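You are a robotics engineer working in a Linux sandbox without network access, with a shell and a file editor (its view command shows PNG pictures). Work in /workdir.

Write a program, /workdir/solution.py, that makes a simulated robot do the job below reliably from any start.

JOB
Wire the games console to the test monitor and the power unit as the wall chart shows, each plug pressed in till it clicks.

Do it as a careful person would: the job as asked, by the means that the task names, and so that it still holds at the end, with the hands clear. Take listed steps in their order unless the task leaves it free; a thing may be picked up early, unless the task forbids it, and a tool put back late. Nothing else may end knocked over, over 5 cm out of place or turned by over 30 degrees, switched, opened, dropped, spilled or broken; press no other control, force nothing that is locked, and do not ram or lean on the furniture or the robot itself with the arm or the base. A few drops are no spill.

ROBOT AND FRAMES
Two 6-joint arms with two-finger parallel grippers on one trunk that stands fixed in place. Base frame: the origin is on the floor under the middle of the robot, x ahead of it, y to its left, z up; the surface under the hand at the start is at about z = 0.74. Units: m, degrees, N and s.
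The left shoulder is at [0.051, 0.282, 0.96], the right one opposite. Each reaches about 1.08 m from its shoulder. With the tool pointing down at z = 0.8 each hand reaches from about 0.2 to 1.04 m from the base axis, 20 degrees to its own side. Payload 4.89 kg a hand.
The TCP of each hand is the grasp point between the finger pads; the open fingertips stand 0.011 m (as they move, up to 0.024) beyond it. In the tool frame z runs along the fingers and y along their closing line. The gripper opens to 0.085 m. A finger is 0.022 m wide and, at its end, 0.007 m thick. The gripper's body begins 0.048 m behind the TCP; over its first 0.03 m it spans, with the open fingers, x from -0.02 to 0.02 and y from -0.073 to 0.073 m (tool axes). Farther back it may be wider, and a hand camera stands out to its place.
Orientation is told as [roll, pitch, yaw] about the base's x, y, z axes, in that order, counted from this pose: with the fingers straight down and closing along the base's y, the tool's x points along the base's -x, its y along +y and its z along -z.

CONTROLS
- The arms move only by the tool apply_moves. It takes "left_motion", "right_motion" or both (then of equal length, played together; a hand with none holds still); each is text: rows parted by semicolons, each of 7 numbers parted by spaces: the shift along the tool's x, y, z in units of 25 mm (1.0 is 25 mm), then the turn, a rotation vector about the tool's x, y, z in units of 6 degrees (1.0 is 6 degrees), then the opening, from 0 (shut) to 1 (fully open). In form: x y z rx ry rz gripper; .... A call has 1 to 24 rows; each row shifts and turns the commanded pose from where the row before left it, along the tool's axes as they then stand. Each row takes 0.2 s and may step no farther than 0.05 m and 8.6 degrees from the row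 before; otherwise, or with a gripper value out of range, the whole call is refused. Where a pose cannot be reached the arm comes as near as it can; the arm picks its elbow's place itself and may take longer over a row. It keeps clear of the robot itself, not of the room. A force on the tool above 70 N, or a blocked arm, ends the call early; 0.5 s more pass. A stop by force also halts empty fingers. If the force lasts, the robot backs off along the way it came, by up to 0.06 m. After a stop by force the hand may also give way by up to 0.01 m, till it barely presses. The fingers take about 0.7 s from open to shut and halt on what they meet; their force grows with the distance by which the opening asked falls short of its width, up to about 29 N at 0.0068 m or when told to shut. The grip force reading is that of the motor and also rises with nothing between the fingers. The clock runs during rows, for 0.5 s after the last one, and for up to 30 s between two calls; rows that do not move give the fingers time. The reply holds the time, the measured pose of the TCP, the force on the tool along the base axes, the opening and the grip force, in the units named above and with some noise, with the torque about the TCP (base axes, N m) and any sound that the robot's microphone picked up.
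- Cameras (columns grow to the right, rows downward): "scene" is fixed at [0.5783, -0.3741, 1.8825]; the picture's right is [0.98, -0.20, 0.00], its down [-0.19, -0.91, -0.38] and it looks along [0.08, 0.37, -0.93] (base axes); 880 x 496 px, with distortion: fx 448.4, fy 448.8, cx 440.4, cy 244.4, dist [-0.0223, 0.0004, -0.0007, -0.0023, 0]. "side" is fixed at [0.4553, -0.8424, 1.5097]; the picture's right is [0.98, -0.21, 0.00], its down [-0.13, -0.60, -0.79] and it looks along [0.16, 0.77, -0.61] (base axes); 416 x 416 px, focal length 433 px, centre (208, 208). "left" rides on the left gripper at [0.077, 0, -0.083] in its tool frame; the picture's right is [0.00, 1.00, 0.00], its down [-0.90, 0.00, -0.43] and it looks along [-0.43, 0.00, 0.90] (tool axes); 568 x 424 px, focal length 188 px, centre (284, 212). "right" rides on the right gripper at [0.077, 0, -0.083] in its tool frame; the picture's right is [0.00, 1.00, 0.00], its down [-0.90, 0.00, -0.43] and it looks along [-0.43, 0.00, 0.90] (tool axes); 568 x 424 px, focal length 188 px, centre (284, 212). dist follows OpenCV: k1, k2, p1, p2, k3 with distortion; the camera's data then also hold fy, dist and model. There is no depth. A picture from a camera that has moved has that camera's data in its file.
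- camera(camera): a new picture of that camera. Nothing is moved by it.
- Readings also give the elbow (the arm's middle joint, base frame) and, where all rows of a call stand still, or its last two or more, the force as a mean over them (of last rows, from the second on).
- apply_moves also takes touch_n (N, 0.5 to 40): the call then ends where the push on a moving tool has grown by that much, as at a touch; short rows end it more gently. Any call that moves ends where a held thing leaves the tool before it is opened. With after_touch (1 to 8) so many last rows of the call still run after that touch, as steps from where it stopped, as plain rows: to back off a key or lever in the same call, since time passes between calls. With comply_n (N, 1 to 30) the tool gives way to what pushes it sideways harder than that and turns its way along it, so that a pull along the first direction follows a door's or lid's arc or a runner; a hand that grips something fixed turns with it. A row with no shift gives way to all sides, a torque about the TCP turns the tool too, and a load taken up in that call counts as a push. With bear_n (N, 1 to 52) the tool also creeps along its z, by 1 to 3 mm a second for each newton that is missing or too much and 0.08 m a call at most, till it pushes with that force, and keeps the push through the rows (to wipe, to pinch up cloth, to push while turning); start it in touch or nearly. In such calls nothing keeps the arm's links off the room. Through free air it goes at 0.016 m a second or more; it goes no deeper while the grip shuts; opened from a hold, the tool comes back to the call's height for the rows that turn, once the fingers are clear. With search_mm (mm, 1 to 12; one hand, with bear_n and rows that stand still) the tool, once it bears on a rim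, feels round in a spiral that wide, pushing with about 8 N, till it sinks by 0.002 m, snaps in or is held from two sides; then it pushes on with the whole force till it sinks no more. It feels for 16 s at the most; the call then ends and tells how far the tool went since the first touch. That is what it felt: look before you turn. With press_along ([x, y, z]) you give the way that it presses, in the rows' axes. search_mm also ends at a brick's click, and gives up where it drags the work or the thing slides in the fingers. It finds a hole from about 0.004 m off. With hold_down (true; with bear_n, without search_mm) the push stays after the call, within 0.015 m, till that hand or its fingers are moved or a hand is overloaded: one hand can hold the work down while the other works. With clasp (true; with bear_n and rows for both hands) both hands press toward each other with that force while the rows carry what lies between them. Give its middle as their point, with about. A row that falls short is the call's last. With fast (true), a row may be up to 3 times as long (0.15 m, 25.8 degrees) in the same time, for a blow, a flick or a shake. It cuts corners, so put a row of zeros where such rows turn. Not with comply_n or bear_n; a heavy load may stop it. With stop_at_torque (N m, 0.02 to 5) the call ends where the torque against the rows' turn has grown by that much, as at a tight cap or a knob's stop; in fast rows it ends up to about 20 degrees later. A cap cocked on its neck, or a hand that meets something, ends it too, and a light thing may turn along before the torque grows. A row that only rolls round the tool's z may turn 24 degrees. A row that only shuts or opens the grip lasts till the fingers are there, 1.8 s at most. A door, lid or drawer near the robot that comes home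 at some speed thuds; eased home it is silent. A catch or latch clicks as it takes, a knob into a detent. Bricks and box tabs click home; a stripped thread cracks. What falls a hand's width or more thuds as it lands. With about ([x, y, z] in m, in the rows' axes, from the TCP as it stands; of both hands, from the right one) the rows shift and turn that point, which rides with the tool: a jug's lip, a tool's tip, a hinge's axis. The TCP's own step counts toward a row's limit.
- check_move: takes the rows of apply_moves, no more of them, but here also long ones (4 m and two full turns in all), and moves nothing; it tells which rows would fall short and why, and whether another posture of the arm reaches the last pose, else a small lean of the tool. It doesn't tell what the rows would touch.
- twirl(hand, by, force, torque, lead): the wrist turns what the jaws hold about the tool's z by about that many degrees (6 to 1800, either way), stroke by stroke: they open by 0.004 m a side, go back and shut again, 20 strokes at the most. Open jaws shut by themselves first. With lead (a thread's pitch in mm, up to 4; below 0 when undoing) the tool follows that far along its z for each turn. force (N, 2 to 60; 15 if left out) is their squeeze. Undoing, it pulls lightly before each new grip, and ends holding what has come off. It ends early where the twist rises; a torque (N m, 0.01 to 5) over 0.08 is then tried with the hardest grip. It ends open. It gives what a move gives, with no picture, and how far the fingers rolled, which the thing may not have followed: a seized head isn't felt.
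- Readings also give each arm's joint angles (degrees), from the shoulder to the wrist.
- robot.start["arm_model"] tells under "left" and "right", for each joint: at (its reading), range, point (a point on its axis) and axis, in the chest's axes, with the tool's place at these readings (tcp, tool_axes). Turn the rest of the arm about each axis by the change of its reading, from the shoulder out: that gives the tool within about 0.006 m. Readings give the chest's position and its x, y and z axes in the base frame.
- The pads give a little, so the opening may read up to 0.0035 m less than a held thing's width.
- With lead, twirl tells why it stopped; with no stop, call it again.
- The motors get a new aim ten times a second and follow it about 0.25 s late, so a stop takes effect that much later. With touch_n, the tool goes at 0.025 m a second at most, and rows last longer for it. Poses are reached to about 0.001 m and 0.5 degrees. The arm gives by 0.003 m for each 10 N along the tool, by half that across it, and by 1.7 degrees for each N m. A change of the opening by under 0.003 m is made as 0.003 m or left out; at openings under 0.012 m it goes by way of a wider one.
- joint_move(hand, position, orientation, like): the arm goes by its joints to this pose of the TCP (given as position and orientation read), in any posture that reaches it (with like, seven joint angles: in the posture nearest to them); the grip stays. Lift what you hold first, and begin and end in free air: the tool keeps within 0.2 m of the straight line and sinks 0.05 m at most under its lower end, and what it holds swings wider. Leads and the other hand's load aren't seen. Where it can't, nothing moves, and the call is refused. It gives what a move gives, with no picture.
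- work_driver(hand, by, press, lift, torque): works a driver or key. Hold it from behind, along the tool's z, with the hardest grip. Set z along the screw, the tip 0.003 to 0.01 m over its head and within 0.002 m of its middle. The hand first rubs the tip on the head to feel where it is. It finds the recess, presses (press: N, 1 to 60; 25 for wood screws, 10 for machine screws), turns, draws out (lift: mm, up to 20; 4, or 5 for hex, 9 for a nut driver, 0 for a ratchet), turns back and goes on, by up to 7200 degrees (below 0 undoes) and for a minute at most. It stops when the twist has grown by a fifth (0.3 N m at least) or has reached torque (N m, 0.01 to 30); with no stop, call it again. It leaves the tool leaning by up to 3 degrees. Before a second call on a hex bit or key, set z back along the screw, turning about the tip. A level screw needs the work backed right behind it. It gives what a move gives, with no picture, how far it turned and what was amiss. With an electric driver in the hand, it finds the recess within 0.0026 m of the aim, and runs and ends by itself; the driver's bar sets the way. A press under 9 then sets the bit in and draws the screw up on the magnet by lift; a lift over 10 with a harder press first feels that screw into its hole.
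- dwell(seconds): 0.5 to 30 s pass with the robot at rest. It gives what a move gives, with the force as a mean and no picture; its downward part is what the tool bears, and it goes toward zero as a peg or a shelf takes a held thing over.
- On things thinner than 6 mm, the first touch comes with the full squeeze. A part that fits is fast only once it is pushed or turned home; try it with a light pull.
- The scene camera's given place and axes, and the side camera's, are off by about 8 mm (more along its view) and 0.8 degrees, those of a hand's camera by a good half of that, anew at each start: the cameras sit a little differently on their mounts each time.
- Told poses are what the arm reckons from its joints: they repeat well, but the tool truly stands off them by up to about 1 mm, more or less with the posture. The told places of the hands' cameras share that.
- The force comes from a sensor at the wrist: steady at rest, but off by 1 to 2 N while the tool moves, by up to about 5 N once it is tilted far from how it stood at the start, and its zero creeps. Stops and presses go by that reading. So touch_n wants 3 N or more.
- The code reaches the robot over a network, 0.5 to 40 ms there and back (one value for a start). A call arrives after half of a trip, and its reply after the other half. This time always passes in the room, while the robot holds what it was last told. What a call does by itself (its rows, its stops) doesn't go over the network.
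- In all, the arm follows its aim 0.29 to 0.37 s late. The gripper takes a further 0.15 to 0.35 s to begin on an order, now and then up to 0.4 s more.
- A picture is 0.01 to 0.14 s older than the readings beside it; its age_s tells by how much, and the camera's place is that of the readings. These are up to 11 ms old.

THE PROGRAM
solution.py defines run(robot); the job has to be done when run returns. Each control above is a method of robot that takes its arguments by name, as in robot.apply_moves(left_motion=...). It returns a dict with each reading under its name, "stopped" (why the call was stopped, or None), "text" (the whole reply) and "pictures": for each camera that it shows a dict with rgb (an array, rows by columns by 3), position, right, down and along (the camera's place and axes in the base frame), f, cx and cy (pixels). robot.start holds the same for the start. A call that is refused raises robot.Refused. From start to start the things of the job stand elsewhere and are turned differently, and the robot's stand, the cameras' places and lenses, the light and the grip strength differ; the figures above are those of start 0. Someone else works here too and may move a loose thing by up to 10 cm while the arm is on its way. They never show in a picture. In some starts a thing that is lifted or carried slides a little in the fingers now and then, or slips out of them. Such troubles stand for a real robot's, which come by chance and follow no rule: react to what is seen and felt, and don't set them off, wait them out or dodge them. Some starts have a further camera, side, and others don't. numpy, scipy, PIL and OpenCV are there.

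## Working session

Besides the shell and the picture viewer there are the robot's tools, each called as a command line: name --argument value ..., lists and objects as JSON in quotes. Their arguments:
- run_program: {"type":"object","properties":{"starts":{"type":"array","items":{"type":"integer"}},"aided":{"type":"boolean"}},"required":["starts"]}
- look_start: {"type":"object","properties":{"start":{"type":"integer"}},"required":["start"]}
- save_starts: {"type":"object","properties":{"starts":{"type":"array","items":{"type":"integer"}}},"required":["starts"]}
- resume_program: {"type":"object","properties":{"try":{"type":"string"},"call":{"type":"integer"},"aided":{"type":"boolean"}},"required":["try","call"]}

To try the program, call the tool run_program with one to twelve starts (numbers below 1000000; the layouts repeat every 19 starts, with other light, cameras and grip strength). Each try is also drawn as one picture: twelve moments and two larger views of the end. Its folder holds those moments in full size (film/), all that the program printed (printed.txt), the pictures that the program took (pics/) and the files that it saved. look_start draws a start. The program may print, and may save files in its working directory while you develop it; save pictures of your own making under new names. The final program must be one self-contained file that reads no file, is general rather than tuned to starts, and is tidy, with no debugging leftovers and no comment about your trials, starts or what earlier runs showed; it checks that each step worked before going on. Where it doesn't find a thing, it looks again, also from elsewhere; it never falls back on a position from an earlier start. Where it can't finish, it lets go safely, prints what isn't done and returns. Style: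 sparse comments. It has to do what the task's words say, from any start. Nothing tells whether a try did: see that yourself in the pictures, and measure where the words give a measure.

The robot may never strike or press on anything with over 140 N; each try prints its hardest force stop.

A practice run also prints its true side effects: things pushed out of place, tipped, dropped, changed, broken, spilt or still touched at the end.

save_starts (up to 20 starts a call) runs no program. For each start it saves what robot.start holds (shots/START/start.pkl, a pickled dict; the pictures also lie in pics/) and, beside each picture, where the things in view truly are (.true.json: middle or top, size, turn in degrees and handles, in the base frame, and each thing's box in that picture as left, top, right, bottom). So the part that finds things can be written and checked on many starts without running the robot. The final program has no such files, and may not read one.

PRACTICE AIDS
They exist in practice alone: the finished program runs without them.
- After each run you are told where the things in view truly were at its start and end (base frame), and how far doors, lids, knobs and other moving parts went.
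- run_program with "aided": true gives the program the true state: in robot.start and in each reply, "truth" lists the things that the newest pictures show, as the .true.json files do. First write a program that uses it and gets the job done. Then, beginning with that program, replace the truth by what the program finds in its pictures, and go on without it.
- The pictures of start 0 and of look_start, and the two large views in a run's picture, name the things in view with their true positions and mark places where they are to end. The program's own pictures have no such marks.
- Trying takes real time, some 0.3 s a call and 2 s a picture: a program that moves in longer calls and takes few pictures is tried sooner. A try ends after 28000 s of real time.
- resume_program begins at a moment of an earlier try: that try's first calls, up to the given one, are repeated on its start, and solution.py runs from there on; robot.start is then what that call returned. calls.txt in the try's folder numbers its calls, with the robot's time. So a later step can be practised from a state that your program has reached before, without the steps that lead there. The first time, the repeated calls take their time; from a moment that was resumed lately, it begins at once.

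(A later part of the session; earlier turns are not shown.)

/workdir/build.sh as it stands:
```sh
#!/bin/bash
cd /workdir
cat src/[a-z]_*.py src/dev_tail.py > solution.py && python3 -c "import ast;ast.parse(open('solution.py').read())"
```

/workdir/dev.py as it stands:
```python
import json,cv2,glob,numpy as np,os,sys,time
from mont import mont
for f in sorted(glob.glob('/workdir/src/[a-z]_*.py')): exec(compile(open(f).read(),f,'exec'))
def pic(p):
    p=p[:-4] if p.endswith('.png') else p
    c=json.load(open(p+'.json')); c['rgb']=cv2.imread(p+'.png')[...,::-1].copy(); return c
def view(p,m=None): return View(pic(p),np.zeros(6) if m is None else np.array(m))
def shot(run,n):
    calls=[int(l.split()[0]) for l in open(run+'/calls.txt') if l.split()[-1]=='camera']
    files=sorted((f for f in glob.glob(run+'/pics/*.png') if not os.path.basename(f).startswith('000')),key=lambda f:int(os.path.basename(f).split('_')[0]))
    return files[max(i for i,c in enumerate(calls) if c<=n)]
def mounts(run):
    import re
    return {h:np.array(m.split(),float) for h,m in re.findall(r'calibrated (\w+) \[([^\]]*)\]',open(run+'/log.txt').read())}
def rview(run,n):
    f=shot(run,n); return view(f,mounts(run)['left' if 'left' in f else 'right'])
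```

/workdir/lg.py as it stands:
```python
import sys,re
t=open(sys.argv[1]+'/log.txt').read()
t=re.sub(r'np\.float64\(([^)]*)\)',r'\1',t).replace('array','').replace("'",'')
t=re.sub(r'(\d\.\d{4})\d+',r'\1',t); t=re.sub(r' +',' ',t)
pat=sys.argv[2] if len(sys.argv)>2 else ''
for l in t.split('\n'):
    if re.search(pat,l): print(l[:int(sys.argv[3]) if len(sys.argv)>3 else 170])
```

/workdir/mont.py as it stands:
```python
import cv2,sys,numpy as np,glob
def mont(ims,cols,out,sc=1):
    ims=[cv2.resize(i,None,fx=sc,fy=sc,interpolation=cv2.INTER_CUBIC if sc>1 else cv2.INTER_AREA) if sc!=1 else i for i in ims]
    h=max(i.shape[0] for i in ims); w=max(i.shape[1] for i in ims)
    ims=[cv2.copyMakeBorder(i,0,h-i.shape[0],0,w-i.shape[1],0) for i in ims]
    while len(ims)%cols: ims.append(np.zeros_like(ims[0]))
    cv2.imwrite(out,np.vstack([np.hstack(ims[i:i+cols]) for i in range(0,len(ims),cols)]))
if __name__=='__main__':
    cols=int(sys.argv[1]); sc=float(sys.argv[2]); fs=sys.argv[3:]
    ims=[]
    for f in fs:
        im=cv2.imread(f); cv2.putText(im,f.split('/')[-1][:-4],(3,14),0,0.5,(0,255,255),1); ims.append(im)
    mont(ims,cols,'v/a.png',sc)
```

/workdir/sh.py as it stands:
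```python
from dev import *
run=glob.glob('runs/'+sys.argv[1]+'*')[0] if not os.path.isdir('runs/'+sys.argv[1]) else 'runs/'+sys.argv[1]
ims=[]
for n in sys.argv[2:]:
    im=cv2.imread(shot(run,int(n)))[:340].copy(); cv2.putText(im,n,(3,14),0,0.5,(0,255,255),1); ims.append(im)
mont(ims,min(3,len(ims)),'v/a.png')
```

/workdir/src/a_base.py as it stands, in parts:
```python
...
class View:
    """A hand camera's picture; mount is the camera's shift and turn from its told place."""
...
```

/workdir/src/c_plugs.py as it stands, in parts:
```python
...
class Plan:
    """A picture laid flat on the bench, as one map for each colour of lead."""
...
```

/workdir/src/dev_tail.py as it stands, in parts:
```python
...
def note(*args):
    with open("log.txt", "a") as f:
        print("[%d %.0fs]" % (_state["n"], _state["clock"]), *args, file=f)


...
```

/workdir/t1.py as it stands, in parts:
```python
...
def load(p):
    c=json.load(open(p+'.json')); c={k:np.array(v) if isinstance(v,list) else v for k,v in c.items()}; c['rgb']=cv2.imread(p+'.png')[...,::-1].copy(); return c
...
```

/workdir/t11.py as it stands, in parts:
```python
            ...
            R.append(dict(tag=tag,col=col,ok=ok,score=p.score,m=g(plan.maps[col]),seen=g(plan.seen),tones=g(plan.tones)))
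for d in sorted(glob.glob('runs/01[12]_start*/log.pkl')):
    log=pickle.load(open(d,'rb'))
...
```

View /workdir/v/a.png

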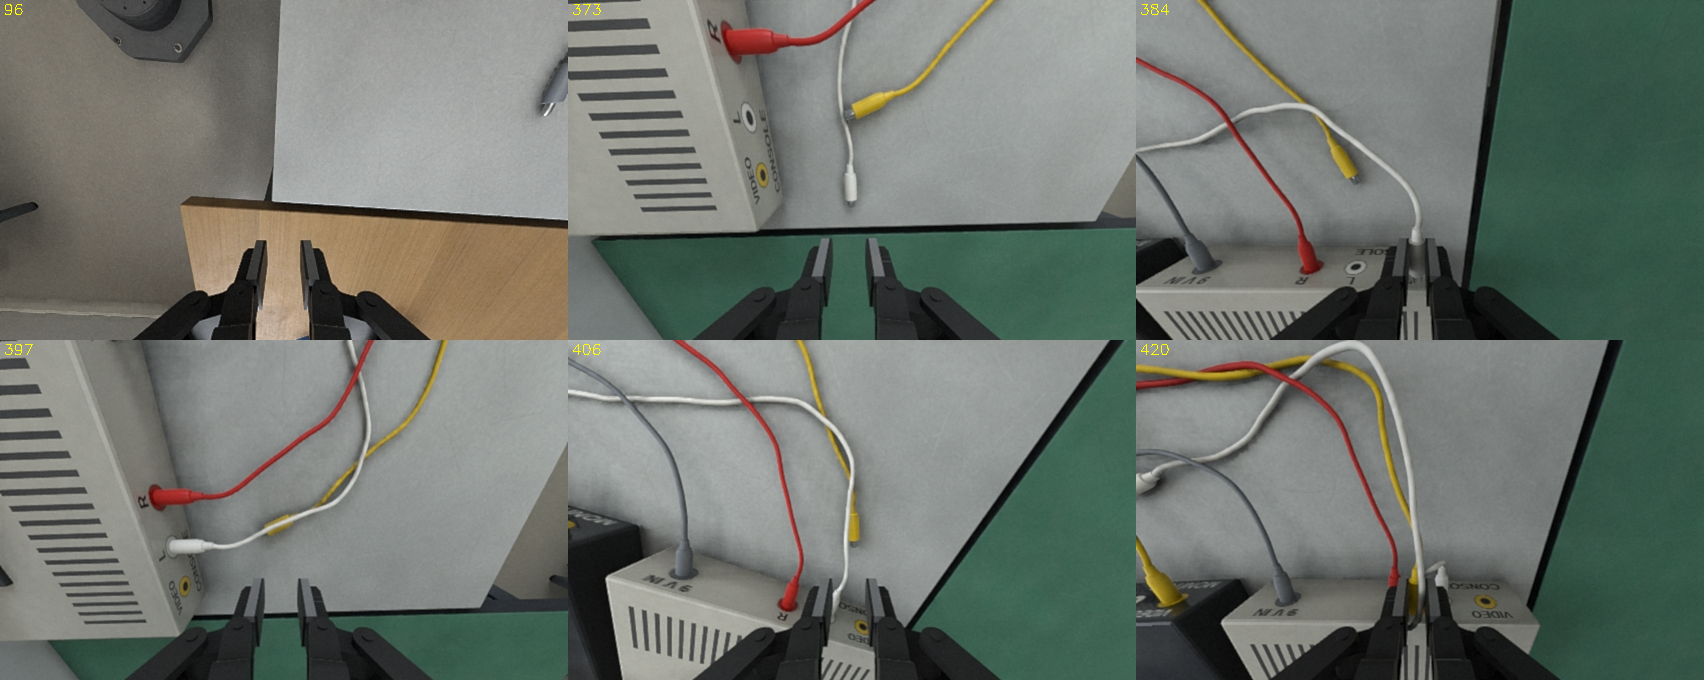

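```bash
cd /workdir
python3 - <<'E'
import pickle,numpy as np
s=pickle.load(open('shots/5/start.pkl','rb'))
for h in ('left','right'):
    m=s['arm_model'][h]; print(h)
    for k,v in m.items():
        if isinstance(v,list) and isinstance(v[0],dict):
            for j in v: print('  ',j)
        else: print('  ',k,v)
for i in range(19):
    s=pickle.load(open('shots/%d/start.pkl'%i,'rb')); print(i,s['chest position'],s['left_position'],s['right_position'],end=' | ')
E
```

```text
left
   at [8.9, 12.99, 0.0, 81.38, 94.38, 90.01, 8.99]
   range [[-170.0, 170.0], [-95.0, 112.0], [0.0, 0.0], [2.0, 164.0], [-66.0, 273.0], [-170.0, 170.0], [-175.0, 175.0]]
   point [[0.06, 0.42, 0.0], [0.0387, 0.2837, 0.0], [0.0387, 0.2837, 0.0], [0.1533, 0.3983, 0.4141], [0.5395, 0.3378, 0.3842], [0.5198, 0.2124, 0.3842], [0.6186, 0.1969, 0.2842]]
   axis [[0.0, 0.0, -1.0], [0.1547, 0.988, 0.0], [0.0, 0.0, 0.0], [0.1547, 0.988, 0.0], [-0.1547, -0.988, 0.0], [0.988, -0.1547, 0.0], [-0.0001, -0.0002, 1.0]]
   slides [False, False, False, False, False, False, False]
   tcp [0.6186, 0.1969, 0.1422]
   tool_axes [[-1.0, -0.0016, -0.0001], [-0.0016, 1.0, 0.0002], [0.0001, 0.0002, -1.0]]
right
   at [-3.9, 0.02, 0.0, 105.56, 105.56, 89.98, -3.94]
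   range [[-170.0, 170.0], [-95.0, 112.0], [0.0, 0.0], [2.0, 164.0], [-66.0, 273.0], [-170.0, 170.0], [-175.0, 175.0]]
   point [[0.06, -0.42, 0.0], [0.0694, -0.2823, 0.0], [0.0694, -0.2823, 0.0], [0.0606, -0.413, 0.425], [0.4374, -0.4387, 0.3197], [0.446, -0.312, 0.3197], [0.5458, -0.3187, 0.2197]]
   axis [[0.0, 0.0, 1.0], [0.068, 0.9977, 0.0], [0.0, 0.0, 0.0], [0.068, 0.9977, 0.0], [-0.068, -0.9977, 0.0], [-0.9977, 0.068, 0.0002], [-0.0002, 0.0004, -1.0]]
   slides [False, False, False, False, False, False, False]
   tcp [0.5457, -0.3187, 0.0777]
   tool_axes [[-1.0, -0.0008, 0.0002], [-0.0008, 1.0, 0.0004], [-0.0002, 0.0004, -1.0]]
0 [-0.0001, -0.0, 0.9601] [0.6747, 0.2464, 1.0457] [0.536, -0.1641, 1.0619] | 1 [0.0, 0.0001, 0.96] [0.4977, 0.2574, 1.1124] [0.69, -0.2088, 1.0065] | 2 [0.0, 0.0002, 0.9599] [0.6682, 0.4358, 1.0502] [0.5476, -0.1178, 1.0867] | 3 [-0.0, 0.0001, 0.9599] [0.6347, 0.2585, 1.1134] [0.5, -0.2532, 1.046] | 4 [-0.0001, -0.0001, 0.9599] [0.6301, 0.2002, 1.044] [0.6101, -0.2904, 1.0818] | 5 [0.0001, -0.0, 0.9601] [0.6185, 0.1969, 1.1022] [0.5457, -0.3187, 1.0379] | 6 [0.0001, -0.0, 0.96] [0.6279, 0.4101, 1.0474] [0.6649, -0.1525, 1.0164] | 7 [-0.0, 0.0001, 0.96] [0.5161, 0.3075, 1.0791] [0.5405, -0.1487, 1.0856] | 8 [0.0002, 0.0001, 0.9599] [0.5462, 0.1261, 1.0585] [0.5414, -0.2744, 1.0187] | 9 [0.0001, 0.0, 0.9599] [0.5896, 0.1673, 1.0885] [0.6132, -0.3031, 1.0324] | 10 [-0.0, -0.0002, 0.96] [0.55, 0.2261, 1.0445] [0.6188, -0.2793, 1.0838] | 11 [-0.0, -0.0, 0.96] [0.4984, 0.2566, 1.0438] [0.5819, -0.1384, 1.0246] | 12 [-0.0001, -0.0003, 0.9599] [0.5184, 0.2141, 1.1036] [0.528, -0.1884, 1.09] | 13 [0.0001, 0.0, 0.9601] [0.5624, 0.2273, 1.1037] [0.5898, -0.1937, 1.0254] | 14 [-0.0001, 0.0001, 0.96] [0.6455, 0.1824, 1.0761] [0.7059, -0.3449, 1.0344]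 | 15 [-0.0, 0.0001, 0.9601] [0.5229, 0.2019, 1.0998] [0.6652, -0.4439, 1.1063] | 16 [-0.0001, 0.0, 0.96] [0.5896, 0.1616, 1.0477] [0.5787, -0.3469, 1.0244] | 17 [-0.0001, 0.0, 0.96] [0.6312, 0.253, 1.0164] [0.6573, -0.2822, 1.096] | 18 [0.0001, 0.0, 0.9598] [0.6011, 0.3353, 1.0111] [0.6167, -0.2312, 1.0928] | 
```

```bash
cd /workdir && cat > t13.py <<'E'
from dev import *
import pickle
ims=[]
def show(plan,tag):
    t=plan.tones; light=t[...,0]
    ridge=cv2.GaussianBlur(light,(0,0),1)-cv2.GaussianBlur(light,(0,0),4)
    M=plan.maps
    white=(ridge>0.04)&(light>-0.03)&(M['white']+ridge/0.1>0.9)
    masks=[(M['yellow']>0.45,(0,255,255)),(M['red']>0.45,(0,0,255)),(white,(255,255,255)),(cv2.GaussianBlur(M['grey'],(0,0),1)>0.55,(255,100,0))]
    B=t[...,0]+t[...,1]*2/3; RG=t[...,0]-t[...,1]/3
    im=np.clip(np.exp(np.stack([B,RG-t[...,2]/2,RG+t[...,2]/2],-1))*150,0,255).astype(np.uint8)*plan.seen[...,None]
    o=np.zeros_like(im)
    for m,c in masks: o[m&plan.seen]=c
    x=np.vstack([im,o]).copy(); cv2.putText(x,tag,(2,12),0,0.4,(0,255,0)); ims.append(x)
for d in sorted(glob.glob('runs/01[12]_start*/log.pkl')):
    log=pickle.load(open(d,'rb'))
    for i,(h,p,t) in enumerate(log['close']):
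        if (d[14:-8],i) in (('12',1),('12',2),('12',3),('14',1),('14',3),('9',3),('7',2),('7',3),('6',3),('18',0),('15',0),('6',2)):
            v=View(p,log[h][0]); c=np.array(t['centre']); show(Plan(v,c-0.07,c+0.07,[]),d[14:-8]+h[0])
for n,c in ((406,(0.76,0.204)),(397,(0.76,0.204)),(285,(0.747,-0.154)),(230,(0.66,0.023))):
    c=np.array(c); show(Plan(rview('runs/014_start5',n),c-0.07,c+0.07,[]),str(n))
mont(ims,8,'v/a.png',1.6)
E
python3 t13.py
```

```text
(no output)
```

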